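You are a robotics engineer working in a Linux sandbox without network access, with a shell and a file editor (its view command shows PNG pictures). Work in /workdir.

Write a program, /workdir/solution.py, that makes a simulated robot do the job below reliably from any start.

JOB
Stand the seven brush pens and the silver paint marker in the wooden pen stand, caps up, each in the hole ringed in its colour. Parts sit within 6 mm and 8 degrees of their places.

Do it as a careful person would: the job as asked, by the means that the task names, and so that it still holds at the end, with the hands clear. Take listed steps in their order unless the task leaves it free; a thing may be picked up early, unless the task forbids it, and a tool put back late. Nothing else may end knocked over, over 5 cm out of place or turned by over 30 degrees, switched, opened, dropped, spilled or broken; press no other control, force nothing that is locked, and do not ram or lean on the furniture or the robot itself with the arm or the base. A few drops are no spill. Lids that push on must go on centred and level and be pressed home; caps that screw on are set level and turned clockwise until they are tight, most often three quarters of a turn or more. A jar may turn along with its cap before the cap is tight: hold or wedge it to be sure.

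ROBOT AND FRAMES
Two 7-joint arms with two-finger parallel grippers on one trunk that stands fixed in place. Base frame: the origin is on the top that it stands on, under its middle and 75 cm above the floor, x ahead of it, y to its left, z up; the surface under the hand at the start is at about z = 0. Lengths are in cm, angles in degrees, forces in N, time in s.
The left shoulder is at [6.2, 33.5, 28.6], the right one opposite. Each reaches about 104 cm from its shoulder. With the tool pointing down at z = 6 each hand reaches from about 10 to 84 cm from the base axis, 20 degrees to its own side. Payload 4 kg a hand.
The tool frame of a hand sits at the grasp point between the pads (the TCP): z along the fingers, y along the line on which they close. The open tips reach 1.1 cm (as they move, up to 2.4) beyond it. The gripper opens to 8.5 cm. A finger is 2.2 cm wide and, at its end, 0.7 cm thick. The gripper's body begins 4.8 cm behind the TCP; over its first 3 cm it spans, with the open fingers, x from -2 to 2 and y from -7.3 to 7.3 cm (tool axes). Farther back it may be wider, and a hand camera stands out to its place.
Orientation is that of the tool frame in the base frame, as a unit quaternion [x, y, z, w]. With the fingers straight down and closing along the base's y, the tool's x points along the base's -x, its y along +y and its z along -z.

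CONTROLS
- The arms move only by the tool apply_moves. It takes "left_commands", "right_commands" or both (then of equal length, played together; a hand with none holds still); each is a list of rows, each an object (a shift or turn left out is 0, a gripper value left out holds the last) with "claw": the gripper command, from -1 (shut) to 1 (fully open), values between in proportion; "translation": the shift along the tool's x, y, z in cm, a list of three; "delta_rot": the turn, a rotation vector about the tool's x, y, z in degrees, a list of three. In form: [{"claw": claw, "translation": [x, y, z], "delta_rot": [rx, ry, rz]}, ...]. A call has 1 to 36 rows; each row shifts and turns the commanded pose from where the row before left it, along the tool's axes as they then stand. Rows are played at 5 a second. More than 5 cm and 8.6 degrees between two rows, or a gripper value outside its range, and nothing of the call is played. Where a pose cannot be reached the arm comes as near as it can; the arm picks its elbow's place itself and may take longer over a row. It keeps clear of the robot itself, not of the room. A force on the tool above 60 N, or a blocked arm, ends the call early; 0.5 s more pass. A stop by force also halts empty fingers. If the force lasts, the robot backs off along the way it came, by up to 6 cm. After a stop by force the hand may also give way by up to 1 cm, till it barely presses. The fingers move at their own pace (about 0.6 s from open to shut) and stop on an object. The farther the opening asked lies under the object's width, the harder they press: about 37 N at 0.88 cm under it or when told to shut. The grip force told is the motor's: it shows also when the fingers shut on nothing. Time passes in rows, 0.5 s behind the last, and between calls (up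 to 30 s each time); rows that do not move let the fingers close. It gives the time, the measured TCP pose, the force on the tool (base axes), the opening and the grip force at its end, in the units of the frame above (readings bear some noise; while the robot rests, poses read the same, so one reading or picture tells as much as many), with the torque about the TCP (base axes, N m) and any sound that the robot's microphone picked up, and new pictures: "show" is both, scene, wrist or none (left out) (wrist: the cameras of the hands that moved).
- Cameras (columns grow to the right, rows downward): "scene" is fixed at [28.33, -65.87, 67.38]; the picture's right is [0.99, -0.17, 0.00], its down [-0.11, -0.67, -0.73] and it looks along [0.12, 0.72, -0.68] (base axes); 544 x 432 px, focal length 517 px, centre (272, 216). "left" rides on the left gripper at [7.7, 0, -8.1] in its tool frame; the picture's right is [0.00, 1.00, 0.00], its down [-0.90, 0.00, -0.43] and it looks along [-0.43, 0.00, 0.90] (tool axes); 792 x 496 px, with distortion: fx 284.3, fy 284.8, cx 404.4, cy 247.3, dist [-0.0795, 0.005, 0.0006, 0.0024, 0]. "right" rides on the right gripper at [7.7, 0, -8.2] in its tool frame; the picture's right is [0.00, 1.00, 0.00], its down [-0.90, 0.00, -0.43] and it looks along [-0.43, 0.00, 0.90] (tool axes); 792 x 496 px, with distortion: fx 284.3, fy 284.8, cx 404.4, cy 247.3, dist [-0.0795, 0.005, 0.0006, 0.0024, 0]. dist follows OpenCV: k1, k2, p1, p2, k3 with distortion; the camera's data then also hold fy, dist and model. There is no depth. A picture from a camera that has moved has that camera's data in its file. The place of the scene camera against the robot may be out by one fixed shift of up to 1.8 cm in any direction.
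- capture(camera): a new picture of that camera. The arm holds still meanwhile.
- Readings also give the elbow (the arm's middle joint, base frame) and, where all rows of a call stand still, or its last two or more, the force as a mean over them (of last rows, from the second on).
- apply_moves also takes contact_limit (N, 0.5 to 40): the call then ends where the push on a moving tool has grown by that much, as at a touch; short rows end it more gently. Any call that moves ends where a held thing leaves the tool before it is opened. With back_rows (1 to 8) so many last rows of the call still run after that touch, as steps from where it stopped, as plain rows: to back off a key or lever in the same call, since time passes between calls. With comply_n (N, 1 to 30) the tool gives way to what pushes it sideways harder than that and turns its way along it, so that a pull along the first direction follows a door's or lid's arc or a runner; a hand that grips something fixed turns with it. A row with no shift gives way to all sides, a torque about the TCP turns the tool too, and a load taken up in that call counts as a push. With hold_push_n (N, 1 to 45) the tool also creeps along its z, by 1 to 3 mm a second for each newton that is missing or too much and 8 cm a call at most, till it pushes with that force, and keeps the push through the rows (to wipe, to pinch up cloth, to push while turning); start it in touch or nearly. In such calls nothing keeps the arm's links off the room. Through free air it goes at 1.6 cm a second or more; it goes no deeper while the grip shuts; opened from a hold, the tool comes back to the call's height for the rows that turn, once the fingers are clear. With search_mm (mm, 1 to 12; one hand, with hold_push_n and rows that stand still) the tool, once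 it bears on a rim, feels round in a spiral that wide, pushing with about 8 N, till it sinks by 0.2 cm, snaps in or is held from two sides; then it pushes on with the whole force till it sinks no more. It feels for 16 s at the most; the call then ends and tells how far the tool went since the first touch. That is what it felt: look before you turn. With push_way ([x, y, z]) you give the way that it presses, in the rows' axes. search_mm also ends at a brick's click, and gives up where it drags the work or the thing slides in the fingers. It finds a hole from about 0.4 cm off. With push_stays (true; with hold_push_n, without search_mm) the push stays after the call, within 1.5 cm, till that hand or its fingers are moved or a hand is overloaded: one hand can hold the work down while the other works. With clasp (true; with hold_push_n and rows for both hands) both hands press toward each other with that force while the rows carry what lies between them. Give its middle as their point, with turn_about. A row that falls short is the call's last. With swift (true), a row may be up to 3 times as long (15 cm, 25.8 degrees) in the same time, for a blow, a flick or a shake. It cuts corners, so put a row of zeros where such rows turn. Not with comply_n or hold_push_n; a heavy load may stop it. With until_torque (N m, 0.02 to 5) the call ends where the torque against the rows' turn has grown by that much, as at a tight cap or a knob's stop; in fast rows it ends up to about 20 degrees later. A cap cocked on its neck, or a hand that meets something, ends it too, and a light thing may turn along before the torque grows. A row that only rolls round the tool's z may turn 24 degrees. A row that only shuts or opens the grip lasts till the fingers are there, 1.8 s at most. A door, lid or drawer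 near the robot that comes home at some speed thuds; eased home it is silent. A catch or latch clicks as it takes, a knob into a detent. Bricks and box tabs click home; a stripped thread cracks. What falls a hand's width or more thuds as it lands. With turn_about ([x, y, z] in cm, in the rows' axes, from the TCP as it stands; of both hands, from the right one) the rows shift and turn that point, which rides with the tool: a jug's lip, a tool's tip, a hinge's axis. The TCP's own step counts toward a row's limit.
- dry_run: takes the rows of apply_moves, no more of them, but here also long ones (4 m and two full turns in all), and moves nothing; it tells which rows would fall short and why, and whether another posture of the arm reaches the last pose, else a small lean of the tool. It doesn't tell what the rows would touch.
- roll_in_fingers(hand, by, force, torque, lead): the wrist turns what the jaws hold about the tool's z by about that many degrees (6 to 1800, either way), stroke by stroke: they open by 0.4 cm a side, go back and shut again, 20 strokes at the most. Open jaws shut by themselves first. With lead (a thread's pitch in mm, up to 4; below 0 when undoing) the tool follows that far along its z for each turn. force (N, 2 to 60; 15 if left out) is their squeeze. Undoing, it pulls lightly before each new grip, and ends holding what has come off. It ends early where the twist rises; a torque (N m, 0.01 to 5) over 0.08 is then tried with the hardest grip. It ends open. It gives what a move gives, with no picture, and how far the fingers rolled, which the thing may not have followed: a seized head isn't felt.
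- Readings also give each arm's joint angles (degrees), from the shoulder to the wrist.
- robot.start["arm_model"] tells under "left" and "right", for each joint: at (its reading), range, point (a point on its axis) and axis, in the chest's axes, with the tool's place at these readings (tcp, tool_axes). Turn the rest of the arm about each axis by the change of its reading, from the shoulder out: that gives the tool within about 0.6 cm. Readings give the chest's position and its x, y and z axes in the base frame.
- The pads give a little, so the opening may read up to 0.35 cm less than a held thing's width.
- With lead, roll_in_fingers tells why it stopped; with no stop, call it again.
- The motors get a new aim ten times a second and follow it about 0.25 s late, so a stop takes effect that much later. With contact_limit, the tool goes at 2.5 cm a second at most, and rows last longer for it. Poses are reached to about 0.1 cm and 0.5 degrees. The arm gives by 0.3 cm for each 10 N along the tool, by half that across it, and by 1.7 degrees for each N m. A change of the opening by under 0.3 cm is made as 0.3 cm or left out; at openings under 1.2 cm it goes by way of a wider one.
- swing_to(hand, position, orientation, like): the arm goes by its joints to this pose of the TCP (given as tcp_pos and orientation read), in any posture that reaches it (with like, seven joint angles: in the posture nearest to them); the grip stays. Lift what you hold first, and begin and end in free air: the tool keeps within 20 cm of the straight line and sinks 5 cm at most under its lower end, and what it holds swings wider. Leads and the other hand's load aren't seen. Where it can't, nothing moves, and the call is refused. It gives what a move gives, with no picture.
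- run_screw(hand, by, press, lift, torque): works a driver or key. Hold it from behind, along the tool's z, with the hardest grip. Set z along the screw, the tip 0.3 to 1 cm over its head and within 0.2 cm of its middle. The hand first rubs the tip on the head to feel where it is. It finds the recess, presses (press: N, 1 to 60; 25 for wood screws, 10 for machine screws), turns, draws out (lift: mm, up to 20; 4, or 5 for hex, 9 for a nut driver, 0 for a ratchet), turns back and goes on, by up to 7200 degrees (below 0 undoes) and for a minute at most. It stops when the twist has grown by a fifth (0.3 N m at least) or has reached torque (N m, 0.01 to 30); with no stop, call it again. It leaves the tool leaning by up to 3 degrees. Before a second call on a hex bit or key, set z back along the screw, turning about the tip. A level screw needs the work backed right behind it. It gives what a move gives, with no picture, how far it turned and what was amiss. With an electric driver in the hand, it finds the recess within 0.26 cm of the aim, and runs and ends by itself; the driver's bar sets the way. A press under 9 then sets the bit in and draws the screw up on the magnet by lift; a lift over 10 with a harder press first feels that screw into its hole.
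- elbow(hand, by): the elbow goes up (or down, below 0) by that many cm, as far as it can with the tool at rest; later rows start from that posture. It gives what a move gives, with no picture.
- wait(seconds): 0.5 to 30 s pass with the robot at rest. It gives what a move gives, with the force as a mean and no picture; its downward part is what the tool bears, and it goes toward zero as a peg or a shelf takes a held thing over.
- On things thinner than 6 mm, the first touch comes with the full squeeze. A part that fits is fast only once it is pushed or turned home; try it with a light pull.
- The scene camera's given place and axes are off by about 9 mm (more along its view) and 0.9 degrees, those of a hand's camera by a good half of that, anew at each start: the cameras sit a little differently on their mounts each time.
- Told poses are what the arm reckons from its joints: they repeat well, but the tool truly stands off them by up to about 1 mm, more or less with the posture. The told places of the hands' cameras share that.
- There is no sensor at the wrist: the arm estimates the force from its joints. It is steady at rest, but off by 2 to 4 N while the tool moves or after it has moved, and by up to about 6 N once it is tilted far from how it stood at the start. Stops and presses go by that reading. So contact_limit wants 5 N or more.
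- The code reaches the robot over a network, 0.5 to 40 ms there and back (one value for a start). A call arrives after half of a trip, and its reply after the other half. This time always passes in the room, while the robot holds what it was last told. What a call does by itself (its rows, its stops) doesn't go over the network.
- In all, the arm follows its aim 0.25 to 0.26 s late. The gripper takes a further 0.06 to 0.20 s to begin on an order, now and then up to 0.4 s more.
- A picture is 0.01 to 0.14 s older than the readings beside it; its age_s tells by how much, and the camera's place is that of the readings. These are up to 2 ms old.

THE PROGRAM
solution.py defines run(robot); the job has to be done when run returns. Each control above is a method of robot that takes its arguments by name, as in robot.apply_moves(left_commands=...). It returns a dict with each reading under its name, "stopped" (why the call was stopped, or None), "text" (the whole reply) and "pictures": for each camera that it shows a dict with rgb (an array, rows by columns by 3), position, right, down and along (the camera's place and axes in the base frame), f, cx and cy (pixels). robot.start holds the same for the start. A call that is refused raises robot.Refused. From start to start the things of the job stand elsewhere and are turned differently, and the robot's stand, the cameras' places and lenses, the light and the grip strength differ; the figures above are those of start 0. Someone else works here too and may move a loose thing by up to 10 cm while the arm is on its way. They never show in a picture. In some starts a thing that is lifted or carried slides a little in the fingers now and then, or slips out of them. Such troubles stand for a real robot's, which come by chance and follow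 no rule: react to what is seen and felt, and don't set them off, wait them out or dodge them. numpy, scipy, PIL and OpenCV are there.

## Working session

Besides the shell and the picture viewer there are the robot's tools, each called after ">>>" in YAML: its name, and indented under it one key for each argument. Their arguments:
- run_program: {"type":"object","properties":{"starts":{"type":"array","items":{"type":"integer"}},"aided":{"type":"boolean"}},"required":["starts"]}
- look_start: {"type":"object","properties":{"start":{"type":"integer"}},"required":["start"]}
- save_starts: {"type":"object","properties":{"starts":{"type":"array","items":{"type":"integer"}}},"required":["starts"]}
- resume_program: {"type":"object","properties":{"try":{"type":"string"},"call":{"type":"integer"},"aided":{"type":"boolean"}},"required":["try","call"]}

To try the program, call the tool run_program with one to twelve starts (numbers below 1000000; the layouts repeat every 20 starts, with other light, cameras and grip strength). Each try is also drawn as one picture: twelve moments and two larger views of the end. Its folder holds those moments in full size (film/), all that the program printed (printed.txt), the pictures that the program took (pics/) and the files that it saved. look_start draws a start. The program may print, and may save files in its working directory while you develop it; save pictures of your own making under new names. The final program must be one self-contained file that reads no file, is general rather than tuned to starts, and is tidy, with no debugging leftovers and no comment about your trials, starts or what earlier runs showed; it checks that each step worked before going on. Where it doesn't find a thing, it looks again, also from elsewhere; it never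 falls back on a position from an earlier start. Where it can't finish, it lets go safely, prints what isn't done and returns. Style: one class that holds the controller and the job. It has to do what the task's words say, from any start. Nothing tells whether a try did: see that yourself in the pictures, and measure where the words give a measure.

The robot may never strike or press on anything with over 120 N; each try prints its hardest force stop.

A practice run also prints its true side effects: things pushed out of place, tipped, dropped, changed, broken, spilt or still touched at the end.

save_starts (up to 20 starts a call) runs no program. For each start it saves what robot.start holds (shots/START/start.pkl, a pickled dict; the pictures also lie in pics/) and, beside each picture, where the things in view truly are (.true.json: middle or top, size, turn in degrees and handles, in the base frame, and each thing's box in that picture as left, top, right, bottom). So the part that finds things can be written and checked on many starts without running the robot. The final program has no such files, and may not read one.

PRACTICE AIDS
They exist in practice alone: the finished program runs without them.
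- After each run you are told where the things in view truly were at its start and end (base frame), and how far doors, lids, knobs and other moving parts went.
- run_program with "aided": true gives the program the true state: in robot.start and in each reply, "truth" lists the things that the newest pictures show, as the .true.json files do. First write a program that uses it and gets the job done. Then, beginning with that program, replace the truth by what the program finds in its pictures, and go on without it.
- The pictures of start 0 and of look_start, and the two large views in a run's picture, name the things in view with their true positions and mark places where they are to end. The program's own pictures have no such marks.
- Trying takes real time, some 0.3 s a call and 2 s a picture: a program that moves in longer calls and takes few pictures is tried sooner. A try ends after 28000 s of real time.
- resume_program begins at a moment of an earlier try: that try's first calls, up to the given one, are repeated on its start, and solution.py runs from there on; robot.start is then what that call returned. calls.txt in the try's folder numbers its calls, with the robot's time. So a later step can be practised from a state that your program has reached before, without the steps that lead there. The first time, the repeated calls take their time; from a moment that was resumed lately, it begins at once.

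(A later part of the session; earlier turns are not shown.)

```bash
cd /workdir; ls; wc -l dev/core.py; sed -n 1,420p dev/core.py
```

```text
dev
mont.py
pics
runs
shots
solution.py
start0
995 dev/core.py
"""Stands the seven brush pens and the paint marker, caps up, in their holes of the pen stand."""
from itertools import product
from types import SimpleNamespace

import cv2
import numpy as np
from scipy import ndimage
from scipy.optimize import least_squares, linear_sum_assignment
from scipy.spatial.transform import Rotation

HANDS = ("left", "right")
UP = np.array([0.0, 0.0, 1.0])
HOLE_PITCH = 4.0
HOLE_PLACES = (np.arange(8) - 3.5) * HOLE_PITCH
STAND_TOP = 4.2
RING_RADIUS = 1.3
PEN_HEIGHT = 15.2
TRAVEL_WIDTH = 2.2
PEN_RADIUS = 0.58
STRIP_STEP = 0.02
PICK_WIDTH = 1.8
LIFT = 6.0
HOVER = 2.3
TRIES = 8
# Where to look for a lost pen: ahead and to the left of the stand's middle.
SEARCH_POINTS = ((-11, 0), (-11, -24), (-11, 24), (5, -12), (5, 12), (-26, -14), (-26, 14), (-9, -46), (-9, 46))
ENTRY_YAWS = np.arange(-30, 31, 15)
# Where to try the tail next, ahead and to the left of the hole's reckoned middle, when it meets the rim.
PECKS = ((0, 0), (0, 0), (0.25, 0), (-0.25, 0), (0.5, 0), (-0.5, 0), (0, 0.25), (0, -0.25), (0.75, 0), (-0.75, 0))

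# Colours as they look once the camera is balanced on the stand's wood.
WOOD = (168, 127, 78)
BARREL = (21, 28, 34)
CAPS = {"pink": (230, 58, 102), "navy": (14, 22, 85), "yellow": (175, 145, 7), "lime": (95, 168, 6),
        "orange": (215, 62, 17), "red": (160, 10, 9), "silver": (135, 137, 138), "sky blue": (28, 145, 210)}

# Balls (x, y, z, radius) in the tool frame that cover the hand; the first four are the fingers.
HAND_BALLS = np.array(
    [(0, y, 1.2, 1.3) for y in (-1.3, 1.3)] + [(0, y, -0.7, 1.5) for y in (-1.5, 1.5)]
    + [(0, side * y, z, 1.7) for side in (-1, 1) for y, z in ((3.1, -3), (4.2, -5), (5.2, -7))]
    + [(0, 0, -3.6, 2.6), (0, 0, -7, 3.2), (0, 0, -11.5, 4.2), (0, 0, -15.5, 4.2), (0, 0, -20, 4.3),
       (0, 0, -25, 4.8), (-4.2, 0, -9.4, 2.3), (-4.2, 0, -11.2, 2.3), (8.3, 0, -10.2, 2.4)]
    + [(5.8, y, -15.6, 3.0) for y in (-2.6, 0, 2.6)])
# Boxes (low corner, high corner) to keep out of: the robot's mast, in the base frame, and the desk's
# furnishings, in the stand's frame (x away from the robot, y along the stand to the left).
MAST_BOXES = np.array([[(-8, -5, 0), (11.5, 5, 14)], [(-25, -3, 0), (6, 3, 120)]], float)
DESK_BOXES = np.array([
    [(-2.3, -16.5, 0), (2.3, 16.5, STAND_TOP)],  # the stand
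    [(4, -36, 0), (20, 0, 3.5)],  # paint dishes
    [(1, 21.5, 0), (20, 60, 10)],  # pen pot
    [(-5, 35, 0), (20, 70, 7)],  # timer
    [(2, -90, 0), (20, -35, 22)],  # glass and bottle
    [(-24, 45, 28), (20, 90, 47)],  # lamp
    [(17, -200, 0), (60, 200, 200)],  # wall
], float)


class PenStandJob:
    """Controller for both arms, and the job."""

    class Trouble(Exception):
        """A step didn't work as planned."""

    def __init__(self, robot):
        self.robot = robot
        self.state = dict(robot.start)
        self.arms = {hand: self.arm_model(hand) for hand in HANDS}
        self.mount = {hand: np.zeros(6) for hand in HANDS}
        self.gain = {hand: np.ones(3, np.float32) for hand in HANDS}
        self.rest = {hand: self.joints(hand) for hand in HANDS}
        self.active = None
        self.stand = None
        self.hole_of = {}
        self.standing = set()
        self.barred = set()
        self.pens = {}
        self.doubtful = set()
        self.free_spots = []
        self.load = None
        self.random = np.random.default_rng(0)

    # ------------------------------------------------------------------ geometry

    @staticmethod
    def heading(yaw):
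        return np.array([np.cos(np.radians(yaw)), np.sin(np.radians(yaw)), 0.0])

    @staticmethod
    def tool_axes(yaw, lean):
        """Fingers down with the camera behind them as seen along yaw; lean > 0 points them backward."""
        return Rotation.from_euler("ZY", [yaw, lean + 180], degrees=True).as_matrix()

    def holes(self, stand=None):
        """The holes' middles at the stand's top, from right to left; a stand is (x, y, z, yaw)."""
        stand = self.stand if stand is None else stand
        return stand[:3] + HOLE_PLACES[:, None] * self.heading(stand[3] + 90)

    # ------------------------------------------------------------------ kinematics and clearance

    def arm_model(self, hand):
        """The arm's joint axes and tool in the base frame, with all joints at zero."""
        model = self.state["arm_model"][hand]
        chest, origin = np.array(self.state["chest axes"]), np.array(self.state["chest position"])
        axes = np.array(model["axis"]) @ chest
        arm = SimpleNamespace(
            points=np.array(model["point"]) @ chest + origin,
            axes=axes / np.linalg.norm(axes, axis=1, keepdims=True),
            tcp=np.array(model["tcp"]) @ chest + origin,
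            tool=Rotation.from_matrix((np.array(model["tool_axes"]) @ chest).T).as_matrix(),
            limits=np.array(model["range"]))
        arm.tcp, arm.tool, arm.points, arm.axes = (
            part[0] for part in self.forward(arm, -np.array(model["at"])))
        return arm

    @staticmethod
    def forward(arm, joints):
        """Tool places, tool axes, joint points and joint axes for rows of joint angles."""
        joints = np.radians(np.atleast_2d(joints))
        turn, shift = np.tile(np.eye(3), (len(joints), 1, 1)), np.zeros((len(joints), 3))
        points, axes = [], []
        for angles, point, axis in zip(joints.T, arm.points, arm.axes):
            points.append(turn @ point + shift)
            axes.append(turn @ axis)
            turn = turn @ Rotation.from_rotvec(angles[:, None] * axis).as_matrix()
            shift = points[-1] - turn @ point
        return turn @ arm.tcp + shift, turn @ arm.tool, np.stack(points, 1), np.stack(axes, 1)

    def inverse(self, arm, places, axes, swivels, flips):
        """Elbow-up joint angles for rows of tool poses, third joints and wrist branches, and which are good."""
        shoulder, elbow, wrist = arm.points[[1, 3, 5]]
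        goal = places + axes @ (arm.tool.T @ (wrist - arm.tcp))
        upper, fore = np.linalg.norm(elbow - shoulder), np.linalg.norm(wrist - elbow)
        x, y, z = (goal - shoulder).T
        span = np.clip(np.sqrt(x * x + y * y + z * z), upper - fore + 1, upper + fore - 0.1)
        joints = np.zeros((len(goal), 7))
        joints[:, 0] = np.arctan2(y, x) * np.sign(arm.axes[0, 2])
        joints[:, 1] = np.arctan2(np.hypot(x, y), z) - np.arccos(
            (upper ** 2 + span ** 2 - fore ** 2) / (2 * upper * span))
        joints[:, 3] = np.pi - np.arccos((upper ** 2 + fore ** 2 - span ** 2) / (2 * upper * fore))
        joints = np.degrees(joints)
        joints[:, 2] = swivels
        free = [0, 1, 3]
        for _ in range(10):
            _, tool, points, spins = self.forward(arm, joints)
            miss = goal - points[:, 5]
            slope = np.cross(spins[:, free], points[:, 5:6] - points[:, free])
            step = np.linalg.solve(slope @ slope.swapaxes(1, 2) + np.eye(3), slope @ miss[..., None])
            joints[:, free] += np.degrees(step[..., 0]).clip(-20, 20)
        rest = Rotation.from_matrix(arm.tool @ tool.swapaxes(1, 2) @ axes @ arm.tool.T)
        angles = rest.as_euler("ZYZ", degrees=True)
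        angles = np.where(flips[:, None], angles * (1, -1, 1) + (180, 0, 180), angles)
        joints[:, 4:] = angles * np.sign([arm.axes[4, 2], arm.axes[5, 1], arm.axes[6, 2]])
        joints = (joints + 180) % 360 - 180
        within = np.all((joints > arm.limits[:, 0] + 6) & (joints < arm.limits[:, 1] - 6), axis=1)
        return joints, within & (np.linalg.norm(miss, axis=1) < 0.05)

    def arm_balls(self, hand, joints, load=None):
        """Middles and radii of balls that cover the hand, its load and the arm, for rows of joint angles."""
        place, axes, points, _ = self.forward(self.arms[hand], joints)
        balls = HAND_BALLS if load is None else np.vstack([HAND_BALLS, load])
        middles = [place[:, None] + balls[:, :3] @ axes.swapaxes(1, 2)]
        radii = [balls[:, 3]]
        for start, end, sizes in ((5, 3, [6.8, 5.5, 5, 5, 5.5]), (3, 1, [8, 6, 6, 6, 6, 7])):
            share = np.arange(len(sizes))[:, None] / len(sizes)
            middles.append(points[:, [start]] + share * (points[:, [end]] - points[:, [start]]))
            radii.append(sizes)
        return np.concatenate(middles, 1), np.concatenate(radii)

    @staticmethod
    def box_distance(points, boxes):
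        outside = np.maximum(boxes[:, 0] - points[..., None, :], points[..., None, :] - boxes[:, 1])
        return (np.linalg.norm(outside.clip(0), axis=-1) + outside.max(-1).clip(None, 0)).min(-1)

    def clearance(self, hand, joints, load=None, fingers=True):
        """Least room in cm between the arm and all else, for rows of joint angles."""
        middles, radii = self.arm_balls(hand, joints, load)
        if not fingers:
            middles, radii = middles[:, 4:], radii[4:]
        room = np.minimum(middles[..., 2] - 1.3, self.box_distance(middles, MAST_BOXES) - 1)
        if self.stand is not None:
            frame = np.array([self.heading(self.stand[3]), self.heading(self.stand[3] + 90), UP])
            pens = [[(-0.7, HOLE_PLACES[i] - 0.7, 0), (0.7, HOLE_PLACES[i] + 0.7, PEN_HEIGHT)]
                    for i in map(self.hole_of.get, self.barred)]
            boxes = np.concatenate([DESK_BOXES, np.reshape(pens, (-1, 2, 3))])
            room = np.minimum(room, self.box_distance((middles - self.stand[:3] * (1, 1, 0)) @ frame.T, boxes))
        other = HANDS[1 - HANDS.index(hand)]
        others, other_radii = self.arm_balls(other, self.rest[other])
        apart = np.sqrt(np.abs((middles ** 2).sum(-1)[..., None] + (others[0] ** 2).sum(-1)
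                               - 2 * middles @ others[0].T))
        room = np.minimum(room, (apart - other_radii).min(-1) - 2)
        for name, count in ((other, None), (hand, -7)):
            column = self.arms[name].points[0]
            box = np.array([[(*(column[:2] - 5), 0), (*(column[:2] + 5), 33)]])
            room[:, :count] = np.minimum(room[:, :count], self.box_distance(middles[:, :count], box) - 2)
        return (room - radii).min(1)

    def postures(self, hand, strokes, load=None, margin=1.0, fingers=True):
        """Clear postures for strokes (equally long lists of poses): joint angles, which stroke, strain."""
        which, swivels, flips = np.array(list(product(range(len(strokes)), range(-45, 46, 15), (0, 1)))).T
        stages, good = [], True
        for poses in zip(*strokes):
            places, axes = (np.array(part, float)[which] for part in zip(*poses))
            joints, reached = self.inverse(self.arms[hand], places, axes, swivels, flips > 0)
            good = good & reached & (self.clearance(hand, joints, load, fingers) > margin)
            stages.append(joints)
        joints = np.stack(stages, 1)
        good &= np.ptp(joints, axis=1).max(1) < 45
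        size = np.abs(joints[good])
        near_limit = (size - (150, 90, 60, 122, 140, 92, 140)).clip(0) @ (3, 5, 3, 10, 5, 5, 5)
        near_line = ((12, 25, 25) - size[..., [1, 3, 5]]).clip(0) @ (3, 8, 6)
        return joints[good], which[good], (near_limit + near_line + 0.6 * size[..., 2]).max(1)

    @staticmethod
    def effort(start, end):
        step = np.abs(end - start)
        return 0.5 * step.max(-1) + 0.2 * step.sum(-1)

    def shortfall(self, hand, ways, load):
        """How much room each way, a chain of postures, lacks where it is tightest."""
        share = np.linspace(0, 1, 18)[:, None]
        paths = (ways[:, :-1, None] + share * np.diff(ways, axis=1)[:, :, None]).reshape(len(ways), -1, 7)
        room = self.clearance(hand, paths.reshape(-1, 7), load).reshape(len(ways), -1)
        need = 2.5
        for end in (0, -1):
            away = np.abs(paths - paths[:, [end]]).max(-1)
            need = np.minimum(need, room[:, [end]] - 0.3 + 0.06 * away)
        return (need - room).max(1).clip(0)

    def route(self, hand, goal, load=None):
        """Ways that lead clear of all things to goal, straight or by some postures in between."""
        start, limits = self.joints(hand), self.arms[hand].limits
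        if not self.shortfall(hand, np.array([[start, goal]]), load)[0]:
            yield [goal]
        for stops, spread in product((1, 2, 3), (15, 40)):
            middle = np.linspace(start, goal, stops + 2)
            spread = np.pad(np.full((stops, 7), float(spread)), ((1, 1), (0, 0)))
            for turn in range(8):
                ways = middle + spread * self.random.normal(size=(60, *middle.shape))
                ways[:, 1:-1] = ways[:, 1:-1].clip(limits[:, 0] + 8, limits[:, 1] - 8)
                lack = self.shortfall(hand, ways, load)
                order = np.argsort(self.effort(ways[:, :-1], ways[:, 1:]).sum(1) + 60 * lack + 40 * (lack > 0))
                if turn >= 2 and not lack[order[0]]:
                    yield ways[order[0], 1:]
                    break
                middle, spread = ways[order[:8]].mean(0), 0.3 * spread + 0.8 * ways[order[:8]].std(0)

    # ------------------------------------------------------------------ motion

    def pose(self, hand):
        return (np.array(self.state[f"{hand}_tcp_pos"], float),
                Rotation.from_quat(self.state[f"{hand}_orientation"]).as_matrix())

    def joints(self, hand):
        return np.array(self.state[f"{hand}_joint angles"], float)

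    def swing(self, hand, goal, load=None):
        """Takes the arm by its joints to a posture; a leg that is refused is made in halves."""
        for _ in range(3):
            ahead = list(next(self.route(hand, goal, load), []))
            while ahead:
                place, axes, _, _ = self.forward(self.arms[hand], ahead[0])
                try:
                    self.state.update(self.robot.swing_to(
                        hand=hand, position=place[0].tolist(), like=ahead[0].tolist(),
                        orientation=Rotation.from_matrix(axes[0]).as_quat().tolist()))
                except self.robot.Refused:
                    if np.abs(ahead[0] - self.joints(hand)).max() < 8 or len(ahead) > 8:
                        break
                    ahead.insert(0, (ahead[0] + self.joints(hand)) / 2)
                    continue
                if self.state["stopped"]:
                    raise self.Trouble(f"the {hand} arm was stopped: {self.state['stopped']}")
                ahead.pop(0)
                if not ahead:
                    return
        raise self.Trouble(f"no clear way for the {hand} arm")

    def swing_to_any(self, hand, poses, load=None, margin=2.0):
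        """Takes the tool to the handiest of some poses."""
        joints, _, strain = self.postures(hand, [[pose] for pose in poses], load, margin)
        if not len(joints):
            raise self.Trouble(f"no clear posture for the {hand} arm")
        joints = joints[:, 0]
        self.swing(hand, joints[np.argmin(strain + self.effort(self.joints(hand), joints))], load)

    def move(self, hand, place, axes=None, step=2.5, **options):
        """Takes the tool in a straight line to a pose; tells whether it was stopped on the way."""
        start, start_axes = self.pose(hand)
        turn = Rotation.from_matrix(start_axes.T @ (start_axes if axes is None else axes)).as_rotvec()
        count = int(np.clip(np.ceil(max(np.linalg.norm(place - start) / step,
                                        np.degrees(np.linalg.norm(turn)) / 5)), 1, 36))
        rows = [{"translation": Rotation.from_rotvec(-turn * i / count).apply(
                     start_axes.T @ (place - start) / count).tolist(),
                 "delta_rot": (np.degrees(turn) / count).tolist()} for i in range(count)]
        self.state.update(self.robot.apply_moves(**{f"{hand}_commands": rows}, **options))
        return bool(self.state["stopped"])

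    def grip(self, hand, width):
        """Drives the fingers to an opening in cm and tells the opening that they reach."""
        self.state.update(self.robot.apply_moves(**{f"{hand}_commands": [{"claw": width / 4.26 - 1}]}))
        return self.state[f"{hand}_width"]

    def park(self, hand):
        """Takes an arm high up to its own side."""
        side = 1 if hand == "left" else -1
        self.swing_to_any(hand, [((20, 29 * side, 42), self.tool_axes(yaw, 0)) for yaw in (-45, 0, 45)])
        self.rest[hand] = self.joints(hand)

    def use(self, hand):
        """Makes way for an arm: only one is out at a time."""
        if self.active not in (None, hand):
            self.park(self.active)
        self.active = hand

    # ------------------------------------------------------------------ pictures

    def view_of(self, hand, picture):
        """A hand camera's picture with its lens, its told pose and the part that the hand doesn't hide."""
        view = SimpleNamespace(
            hand=hand, rgb=np.asarray(picture["rgb"], np.float32), tool=self.pose(hand),
            place=np.array(picture["position"], float),
            axes=np.array([picture["right"], picture["down"], picture["along"]], float).T,
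            focus=np.array([picture["f"], picture.get("fy", picture["f"])]),
            middle=np.array([picture["cx"], picture["cy"]]),
            dist=np.array(picture.get("dist", np.zeros(5)), float))
        half = self.state[f"{hand}_width"] / 2
        body = [(1.6, half + 1.5, 2.9), (2.2, half + 3.6, -1.5), (2.2, 7.8, -6.3), (-2, 7.8, -6.3)]
        slit = [(2.0, half - 0.1, 3.3), (-1.1, half - 0.1, 2.4), (-1.5, half - 0.1, -2.6)]
        view.free = np.ones(view.rgb.shape[:2], np.float32)
        for outline, value in ((body, 0), (slit, int(half > 0.3))):
            corners = np.array([(x, side * y, z) for x, y, z in outline for side in (-1, 1)])
            pixels = self.project(view, view.tool[0] + corners @ view.tool[1].T)[0]
            cv2.fillConvexPoly(view.free, cv2.convexHull(pixels.astype(np.int32)), value)
        return view

    def look(self, hand):
        return self.view_of(hand, self.robot.capture(camera=hand)["pictures"][hand])

    def look_at(self, target, distance, leans):
        """A picture of target from above, by the hand in use if it can, else by the other."""
        hands = sorted(HANDS, key=lambda hand: np.linalg.norm(self.arms[hand].points[0, :2] - target[:2])
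                       - 15 * (hand == self.active))
        for yaws, hand in product(((-15, 0, 15), (-90, -65, -40, 40, 65, 90)), hands):
            poses = [self.aimed_pose(target, distance, yaw, lean) for yaw in yaws for lean in leans]
            if len(self.postures(hand, [[pose] for pose in poses], margin=2.0)[0]):
                self.use(hand)
                self.swing_to_any(hand, poses)
                return self.look(hand)
        return None

    def camera(self, view, mount=None):
        """The camera's place and axes, corrected by how it sits on its mount."""
        mount = self.mount[view.hand] if mount is None else mount
        return (view.place + view.axes @ mount[:3],
                view.axes @ Rotation.from_rotvec(mount[3:], degrees=True).as_matrix())

    def project(self, view, points, mount=None):
        """Pixels of points, and whether these lie within the lens's field."""
        place, axes = self.camera(view, mount)
        local = (points - place) @ axes
        x, y = np.moveaxis(local[..., :2] / local[..., 2:].clip(0.1), -1, 0).clip(-2, 2)
        k1, k2, p1, p2, k3 = view.dist
        r2 = x * x + y * y
        gain = 1 + r2 * (k1 + r2 * (k2 + r2 * k3))
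        bent = np.stack([x * gain + 2 * p1 * x * y + p2 * (r2 + 2 * x * x),
                         y * gain + p1 * (r2 + 2 * y * y) + 2 * p2 * x * y], -1)
        return bent * view.focus + view.middle, (r2 < 3.9) & (local[..., 2] > 0.1)

    def sample(self, view, points):
        """Colours at a 2-D array of points, and where these can be seen."""
        pixels, within = self.project(view, points)
        pixels = pixels.astype(np.float32)
        return (cv2.remap(view.rgb, pixels, None, cv2.INTER_LINEAR) * self.gain[view.hand],
                within & (cv2.remap(view.free, pixels, None, cv2.INTER_LINEAR) > 0.99))

    @staticmethod
    def grid(xs, ys, z):
        return np.stack([*np.meshgrid(xs, ys, indexing="ij"), np.full((len(xs), len(ys)), z)], -1)

    # ------------------------------------------------------------------ the stand

    def hole_map(self, view, points):
        """How much each point of a 1 mm grid is a dark spot with light wood all round."""
        colours, seen = self.sample(view, points)
        light = cv2.GaussianBlur(colours.mean(-1) * seen, (0, 0), 2).astype(np.float32)
        shifts = [np.round(17.5 * self.heading(yaw)[:2]).astype(int) for yaw in range(0, 360, 45)]
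        around = np.min([np.roll(light, shift, (0, 1)) for shift in shifts], 0)
        return seen * (around - light) / (around + light + 20)

    def spot_stand(self, view):
        """The row of eight holes as (score, stand); the score is 0 without one."""
        points = self.grid(np.arange(15, 75, 0.1), np.arange(-55, 55, 0.1), STAND_TOP)
        hole = self.hole_map(view, points)
        peaks = np.argwhere((hole == ndimage.maximum_filter(hole, 15)) & (hole > 0.2))
        hole = ndimage.maximum_filter(hole, 5)
        best = (0.0, None)
        for first, last in product(peaks, peaks):
            if last[1] > first[1] and abs(0.1 * np.linalg.norm(last - first) - 7 * HOLE_PITCH) < 2:
                score = np.sort(hole[tuple(np.linspace(first, last, 8).round().astype(int).T)])[:5].mean()
                if score > best[0]:
                    right, left = points[tuple(first)], points[tuple(last)]
                    yaw = np.degrees(np.arctan2(right[0] - left[0], left[1] - right[1]))
                    best = (score, np.append((right + left) / 2, yaw))
        return best

    def ring_middle(self, view, guess):
        """Fits a circle to the outer edge of the ring near guess; its middle, or None."""
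        ways = np.array([self.heading(yaw) for yaw in range(0, 360, 8)])
        radii = np.arange(0.85, 1.8, 0.025)
        middle = guess.copy()
        for reach in (0.35, 0.25, 0.2):
            colours, seen = self.sample(view, middle + ways[:, None] * radii[:, None])
            seen = seen.all(1)
            if seen.sum() < 25:
                return None
            ring, wood = (np.median(colours[seen][:, np.abs(radii - r) < 0.06], (0, 1)) for r in (1.03, 1.65))
            if np.linalg.norm(ring - wood) < 12:
                return None
            share = (colours - wood) @ (ring - wood) / ((ring - wood) @ (ring - wood))
            drop = -ndimage.gaussian_filter1d(share, 2.0, axis=1, order=1)
```

```bash
cd /workdir; sed -n 420,760p dev/core.py
```

```text
            drop = -ndimage.gaussian_filter1d(share, 2.0, axis=1, order=1)
            drop = drop.clip(0) * (np.abs(radii - RING_RADIUS) < reach)
            weight = (drop - 0.5 * drop.max(1, keepdims=True)).clip(1e-9)
            edge = weight @ radii / weight.sum(1)
            good = seen & (np.abs(drop.sum(1) - 1) < 0.5)
            if good.sum() < 20:
                return None
            fit = least_squares(lambda p: ways[good, :2] @ p[:2] + p[2] - edge[good], [0, 0, RING_RADIUS],
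                                loss="soft_l1", f_scale=0.02)
            middle[:2] += fit.x[:2]
        round_enough = (np.abs(fit.fun) < 0.06).sum() >= 22 and abs(fit.x[2] - RING_RADIUS) < 0.15
        return middle if round_enough else None

    def ring_pixels(self, view, search=False):
        """Numbers and pixels of the rings that can be made out; with search they may be 1.7 cm off."""
        middles = {}
        for number, guess in enumerate(self.holes()):
            if search:
                steps = np.arange(-35, 36) / 10
                points = self.grid(guess[0] + steps, guess[1] + steps, guess[2])
                hole = self.hole_map(view, points)[18:-18, 18:-18]
                guess = points[18:-18, 18:-18][np.unravel_index(hole.argmax(), hole.shape)]
            middle = self.ring_middle(view, guess)
            if middle is not None:
                middles[number] = middle
        return list(middles), self.project(view, np.reshape(list(middles.values()), (-1, 3)))[0]

    def fit_mount(self, hand, views, sights):
        """Fits the camera's mount and the stand to the rings' pixels; tells the miss in pixels."""
        def misses(guess):
            holes = self.holes(guess[6:])
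            pixels = [self.project(view, holes[numbers], guess[:6])[0] - seen
                      for view, (numbers, seen) in zip(views, sights)]
            return np.concatenate([0.3 * guess[:6], [guess[8] - STAND_TOP], np.concatenate(pixels).ravel()])

        fit = least_squares(misses, np.append(self.mount[hand], self.stand), loss="soft_l1", f_scale=0.5)
        self.mount[hand], self.stand = fit.x[:6], fit.x[6:]
        return np.median(np.abs(fit.fun[7:]))

    def aimed_pose(self, target, distance, yaw, lean):
        """The tool pose from which the camera sees target, clear of the fingers, at a distance."""
        axes = self.tool_axes(yaw, lean)
        return target - axes @ (distance * np.array([-0.26, 0, 0.966]) + (7.7, 0, -8.1)), axes

    def calibrate(self, hand):
        """Looks at the stand from several sides to learn its place, its colours and how the camera sits."""
        self.use(hand)
        side = 1 if hand == "left" else -1
        views, sights = [], []
        for distance, yaw, lean in ((24, 0, -5), (22, 35, -10), (22, -35, -10), (17, 0, -15), (20, 25, -45),
                                    (26, 15, 0), (20, -15, -25), (18, 20, -5)):
            self.swing_to_any(hand, [
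                self.aimed_pose(self.stand[:3], distance, self.stand[3] + side * yaw + more, lean)
                for more in (-10, 0, 10)])
            views.append(self.look(hand))
            sights.append(self.ring_pixels(views[-1], search=True))
            self.fit_mount(hand, views, sights)
            if len(views) >= 5:
                sights = [self.ring_pixels(view) for view in views]
                if sum(len(numbers) for numbers, _ in sights) >= 20 and self.fit_mount(hand, views, sights) < 0.5:
                    self.balance(hand, views[:4])
                    self.hole_of = self.read_rings(views[:4])
                    return
        raise self.Trouble(f"the {hand} camera can't make out the stand's rings")

    def find_stand(self):
        """Finds the stand in the first pictures or, failing that, from above."""
        sights = [self.spot_stand(self.view_of(hand, self.robot.start["pictures"][hand])) for hand in HANDS]
        score, self.stand = max(sights, key=lambda sight: sight[0])
        if score < 0.2:
            self.stand = None
        for hand in HANDS:
            self.grip(hand, TRAVEL_WIDTH)
            self.park(hand)
        for x, y in product((45, 35, 55), (0, 20, -20)):
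            if self.stand is None:
                view = self.look_at(np.array([x, y, 0]), 38, (0,))
                score, stand = self.spot_stand(view) if view else (0, None)
                self.stand = stand if score >= 0.2 else None
        if self.stand is None:
            raise self.Trouble("the stand isn't to be seen")

    @staticmethod
    def shade(colours):
        """Splits colours into their hue (the channels' shares) and the logarithm of their brightness."""
        colours = np.asarray(colours, np.float32) + 6
        total = colours.sum(-1, keepdims=True)
        return colours / total, np.log(total[..., 0])

    def likeness(self, colours, model, hue_spread=0.09):
        (hue, light), (model_hue, model_light) = self.shade(colours), self.shade(model)
        return np.exp(-0.5 * (((hue - model_hue) ** 2).sum(-1) / hue_spread ** 2 + (light - model_light) ** 2))

    def balance(self, hand, views):
        """Sets a camera's colour gains by the wood between the holes."""
        holes = self.holes()
        wood = (holes[1:, None] + holes[:-1, None]) / 2 + np.outer(np.linspace(-1, 1, 9), self.heading(self.stand[3]))
        seen = np.concatenate([colours[seen] for colours, seen in (self.sample(view, wood) for view in views)])
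        self.gain[hand] *= WOOD / np.median(seen, 0)

    def read_rings(self, views):
        """Which hole is ringed in which colour."""
        circle = 1.05 * np.array([self.heading(yaw) for yaw in range(0, 360, 15)])
        colours, seen = (np.concatenate(part, 1) for part in
                         zip(*(self.sample(view, self.holes()[:, None] + circle) for view in views)))
        rings = np.array([np.median(ring[visible], 0) for ring, visible in zip(colours, seen)])
        fit = np.array([self.likeness(rings, cap, 0.2) for cap in CAPS.values()])
        return dict(zip(CAPS, linear_sum_assignment(-fit)[1]))

    # ------------------------------------------------------------------ the pens

    @staticmethod
    def pen_length(colour):
        return 13.4 if colour == "silver" else 14.0

    @staticmethod
    def pen_ways(pens):
        """Directions from tail to cap; a pen is (x, y, z of its middle, yaw, pitch)."""
        yaw, pitch = np.radians(pens[..., 3]), np.radians(pens[..., 4])
        return np.stack([np.cos(yaw) * np.cos(pitch), np.sin(yaw) * np.cos(pitch), np.sin(pitch)], -1)

    def pen_points(self, colour, pens, stations):
        """Points on the axes of pens, at distances from their tails."""
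        along = np.asarray(stations)[:, None] - self.pen_length(colour) / 2
        return pens[..., None, :3] + along * self.pen_ways(pens)[..., None, :]

    def pen_scores(self, view, colour, pens):
        """How well, from 0 to 1, each of some poses of a pen fits a picture."""
        silver, length = colour == "silver", self.pen_length(colour)
        stations = np.arange(-0.875, length + 1, 0.25)
        cap_from = 8.2 if silver else 9.3
        cap = (stations > cap_from) & (stations < length)
        upright = pens[0, 4] > 75
        barrel = (stations > 4 * upright) & (stations < cap_from) & (silver | (np.abs(stations - 2.4) > 0.7))
        beyond = (stations < 0) | (stations > length)
        ways = self.pen_ways(pens)
        across = np.cross(ways, self.camera(view)[0] - pens[:, :3])
        across /= np.linalg.norm(across, axis=1, keepdims=True)
        widths = np.where(stations > cap_from, 0.64, 0.56)[:, None] * (-1.35, -0.7, 0, 0.7, 1.35)
        points = (self.pen_points(colour, pens, stations)[:, :, None] + widths[..., None] * across[:, None, None]
                  + 0.35 * np.cross(across, ways)[:, None, None])
        colours, seen = self.sample(view, points.reshape(len(pens), -1, 3))
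        colours, seen = colours.reshape(points.shape), seen.reshape(points.shape[:3])[..., 1:4].all(-1)
        models = np.where((silver | (stations > cap_from))[:, None], CAPS[colour], BARREL)
        match = self.likeness(colours[:, :, 1:4], models[:, None], 0.05 if silver and not upright else 0.09).mean(-1)
        inside = np.log(colours[:, :, 1:4].mean(2) + 10)
        edges = 1.05 - np.exp(-6 * ((np.log(colours[:, :, ::4] + 10) - inside[:, :, None]) ** 2).sum(-1))
        merit = np.where(seen, match * np.sqrt(edges.prod(-1)), 0.12)
        score = np.sqrt(merit[:, cap].mean(1) * merit[:, barrel].mean(1)) * (1 - 0.25 * merit[:, beyond].mean(1))
        if silver and not upright:
            before, rings, after = (inside[:, (stations > start) & (stations < end), 0].mean(1)
                                    for start, end in ((6.4, 8.0), (8.3, 9.9), (10.3, 11.2)))
            score *= np.interp(np.minimum(before, after) - rings, (0.02, 0.15), (0.5, 1))
        return score

    def fit_pen(self, views, colour, pen, spread):
        """Refines a pen's pose within about spread; the pose and its score."""
        spread = np.array(spread, float)
        for _ in range(9):
            pens = pen + spread * self.random.normal(size=(110, 5))
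            pens[0] = pen
            scores = np.mean([self.pen_scores(view, colour, pens) for view in views], 0)
            best = pens[np.argsort(-scores)[:12]]
            pen, spread = best.mean(0), 0.35 * spread + 0.65 * best.std(0)
        return pen, np.mean([self.pen_scores(view, colour, pen[None]) for view in views])

    def spot_pen(self, view, colour, middle, reach):
        """Searches the desk, as far as reach (x, y) from middle, for a lying pen; its pose and score."""
        xs, ys = (np.arange(at - span, at + span, 0.2) for at, span in zip(middle, reach))
        points = self.grid(xs, ys, 2 * PEN_RADIUS - 0.3)
        colours, seen = self.sample(view, points)
        match = (self.likeness(colours, CAPS[colour]) * seen).astype(np.float32)
        blobs = cv2.GaussianBlur(match, (0, 0), 2.5) - cv2.GaussianBlur(match, (0, 0), 7)
        peaks = np.argwhere((blobs == ndimage.maximum_filter(blobs, 9)) & (blobs > 0.04))
        peaks = peaks[np.argsort(-blobs[tuple(peaks.T)])[:40 if colour == "silver" else 12]]

        def best_through(point, yaws, backs):
            pens = np.array([(*(point - back * self.heading(yaw))[:2], PEN_RADIUS, yaw, 0)
                             for yaw in yaws for back in backs])
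            scores = self.pen_scores(view, colour, pens)
            return SimpleNamespace(point=point, pen=pens[scores.argmax()], score=scores.max())

        backs = (-4, 0, 4) if colour == "silver" else (3.5, 5.5)
        rough = [best_through(points[tuple(peak)], range(0, 360, 4), backs) for peak in peaks]
        finer = [best_through(seed.point, seed.pen[3] + np.add.outer((0, 180), (-3, -1, 1, 3)).ravel(),
                              np.arange(-7, 7, 0.4))
                 for seed in sorted(rough, key=lambda seed: -seed.score)[:10] if seed.score > 0.05]
        sights = [self.fit_pen([view], colour, seed.pen, (0.35, 0.35, 0, 2, 0))
                  for seed in sorted(finer, key=lambda seed: -seed.score)[:3]]
        return max(sights, key=lambda sight: sight[1], default=(None, 0))

    def landmarks(self, colour, strip):
        """A held pen's landmarks along a strip of its picture: (distance from the tail, weight, response).

        A response comes near 1 where the landmark shows clearly."""
        def rise(values, order=1):
            return ndimage.gaussian_filter1d(values, 4, order=order)

        def mean(values, length):
            return ndimage.uniform_filter1d(values, int(length / STRIP_STEP) | 1)

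        core, pale = strip[:, 3:-3], np.percentile(strip.min(-1), 25, axis=1)
        if colour == "silver":
            lines = rise(np.log(core.mean((1, 2)) + 20), 2) / 0.008
            return ([(-0.18, 1, rise(np.sqrt(core[..., 2].mean(1) + 10)) / 0.2),
                     (13.56, 1, rise(mean(pale, 0.2)) / 4)]
                    + [(8.57 + 0.335 * ring, 0.3, lines) for ring in range(6)])
        vivid = np.ptp(strip, axis=-1).mean(1)
        red = np.median(core[..., 0], 1) + 10
        dark = np.exp(-np.roll(mean(red, 0.8), -30) / 30)
        return [(-0.02, 1, -rise(np.sqrt(red)) * dark / 0.15), (2.5, 1, (mean(vivid, 1.2) - mean(vivid, 2.0)) / 3),
                (9.54, 1, rise(np.sqrt(vivid + 10)) / 0.2), (14.44, 1, rise(pale) / 7)]

    def gauge(self, view, colour, hold):
        """How a pen sits in the fingers: its tail and direction in the tool frame, and how sure that is.

        The camera sees the pen edge-on, so its distance and tilt follow from how its landmarks are spaced."""
        place, axes = view.tool
        tail, way = hold
        eye = axes.T @ (self.camera(view)[0] - place) - tail
        normal = np.cross(way, (0, 1, 0))
        normal *= np.sign(normal @ eye)
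        along = np.arange(-4, 19, STRIP_STEP)
        points = tail + along[:, None, None] * way + np.outer(np.linspace(-0.33, 0.33, 13), (0, 1, 0))
        landmarks = self.landmarks(colour, self.sample(view, place + points @ axes.T)[0])
        grasp = -tail @ way
        best, spread = np.zeros(3), np.array([2.0, 0.8, 14.0])
        for count in (61, 21):
            steps = np.linspace(-1, 1, count)
            slide, depth, tilt = (part.ravel() for part in np.meshgrid(*(best + np.outer(steps, spread)).T))
            evidence = 0
            for station, weight, response in landmarks:
                lever = station + slide - grasp
                forward = grasp + lever * np.cos(np.radians(tilt)) - eye @ way
                nearer = depth + lever * np.sin(np.radians(tilt))
                apparent = eye @ way + forward / (1 - nearer / (eye @ normal))
                top = max(response[np.abs(along - station) < 2].max(), 1)
                evidence = evidence + weight * np.interp(apparent, along, response.clip(0) / top)
            doubt = np.log1p(np.stack([slide / 0.3, depth / 0.07, tilt]) ** 2).sum(0)
            index = np.argmax(10 * evidence - doubt)
            best, spread = np.array([slide[index], depth[index], tilt[index]]), spread / 12
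        slide, depth, tilt = best
        turned = way * np.cos(np.radians(tilt)) + normal * np.sin(np.radians(tilt))
        return (tail + grasp * way + depth * normal + (slide - grasp) * turned, turned), evidence[index] / 4

    def survey(self, target, colours):
        """Looks down at target for lying pens; (pose, score) by colour."""
        view = self.look_at(target, 34, (10,))
        return {colour: self.spot_pen(view, colour, target[:2], (26, 46)) if view else (None, 0)
                for colour in colours}

    def desk_point(self, ahead, left):
        """A point on the desk, as seen from the stand's middle."""
        return self.stand[:3] * (1, 1, 0) + ahead * self.heading(self.stand[3]) + left * self.heading(self.stand[3] + 90)

    def find_pens(self):
        """Notes where the pens lie before the stand."""
        surveys = [self.survey(self.desk_point(-13, left), CAPS) for left in (-16, 16)]
        for colour in CAPS:
            pen, score = max((survey[colour] for survey in surveys), key=lambda sight: sight[1])
            if score > 0.55:
                self.pens[colour] = pen
            else:
                self.doubtful.add(colour)

    def measure_pen(self, colour, guess, least):
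        """Measures a pen near guess from two sides, as it may be propped up on something; None if it is gone."""
        views = [self.look_at(guess[:3] + side * self.heading(guess[3] + 90), 29, (10,)) for side in (-5, 5)]
        if not all(views):
            return None
        sights = [self.spot_pen(view, colour, guess[:2], (20, 20)) for view in views]
        view, (pen, score) = max(zip(views, sights), key=lambda sight: sight[1][1])
        if score < 0.3:
            return None
        ends = self.pen_points(colour, pen, (0, self.pen_length(colour)))
        rays = self.camera(view)[0] - ends
        rises = np.array(list(product(np.arange(0, 7, 0.3), repeat=2)))
        ends = ends + rises[..., None] * rays / rays[:, 2:]
        x, y, z = (ends[:, 1] - ends[:, 0]).T
        pens = np.column_stack([ends.mean(1), np.degrees([np.arctan2(y, x), np.arctan2(z, np.hypot(x, y))]).T])
        best = pens[np.argmax(sum(self.pen_scores(view, colour, pens) for view in views))]
        flat, flat_score = self.fit_pen(views, colour, pen, (0.3, 0.3, 0, 2, 0))
        propped, propped_score = self.fit_pen(views, colour, best, (0.3, 0.3, 0.3, 2, 2))
        if max(flat_score, propped_score) < least:
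            return None
        return propped if propped_score > flat_score + 0.05 and propped[2] > PEN_RADIUS + 0.3 else flat

    def find_again(self, colour):
        """Looks for a pen where it was last, then all over the desk; faint sightings are tried last."""
        guess = self.pens.pop(colour, None)
        pen = None if guess is None else self.measure_pen(colour, guess, 0.55)
        sights = []
        for ahead, left in SEARCH_POINTS:
            if pen is None:
                sights.append(self.survey(self.desk_point(ahead, left), [colour])[colour])
                pen = self.measure_pen(colour, sights[-1][0], 0.55) if sights[-1][1] > 0.5 else None
        for guess, score in sorted(sights, key=lambda sight: -sight[1])[:3]:
            if pen is None and score > 0.3:
                pen = self.measure_pen(colour, guess, 0.4)
        if pen is None:
            raise self.Trouble(f"the {colour} pen isn't to be seen")
        self.pens[colour] = pen
        self.doubtful.discard(colour)
        self.barred.discard(colour)

    def stands(self, view, colour):
        """Whether a picture shows a pen standing, cap up, at the bottom of its hole."""
        seated = np.array([*self.holes()[self.hole_of[colour], :2], 0.6 + self.pen_length(colour) / 2,
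                           self.stand[3] + 90, 90])
        pen, score = self.fit_pen([view], colour, seated, (0, 0.25, 0 if colour == "silver" else 0.5, 0, 2.5))
        return score > 0.28 and np.linalg.norm(pen[:3] - seated[:3]) < 1.5 and abs(pen[4] - 90) < 10

    def inspect(self, colours):
        """Looks at the stand, from more sides if need be, and notes which of these pens stand in it."""
        missing = set(colours)
        left = np.mean([HOLE_PLACES[self.hole_of[colour]] for colour in colours])
        for shift, lean in ((0, -30), (4, -20), (-4, -40)):
            view = missing and self.look_at(self.desk_point(0, left + shift) + 8 * UP, 27, (lean,))
            if view:
                missing = {colour for colour in missing if not self.stands(view, colour)}
        self.doubtful |= missing
        self.standing = (self.standing | set(colours)) - missing

    # ------------------------------------------------------------------ planning

    @staticmethod
    def hold_for(lean, grasp):
        """Tail and direction, in the tool frame, of a lying pen that is taken grasp cm from its tail."""
        cos, sin = np.cos(np.radians(lean)), np.sin(np.radians(lean))
        way = np.array([-cos, 0, -sin])
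        return (2.38 * cos + 1.1 * abs(sin) + 0.12 - PEN_RADIUS) * np.array([-sin, 0, cos]) - grasp * way, way

    def pose_for(self, hold, tail, yaw, pitch):
        """The tool pose that gives a held pen's tail this place and the pen this direction."""
        axes = self.tool_axes(yaw, np.degrees(np.arctan2(-hold[1][2], -hold[1][0])) - pitch)
        return tail - axes @ hold[0], axes

    def lying_stroke(self, colour, pen, hold):
        """The tool's poses above and at a lying pen."""
        tail = self.pen_points(colour, pen, [0])[0]
        return [self.pose_for(hold, tail + rise * UP, pen[3], pen[4]) for rise in (LIFT, 0)]
```

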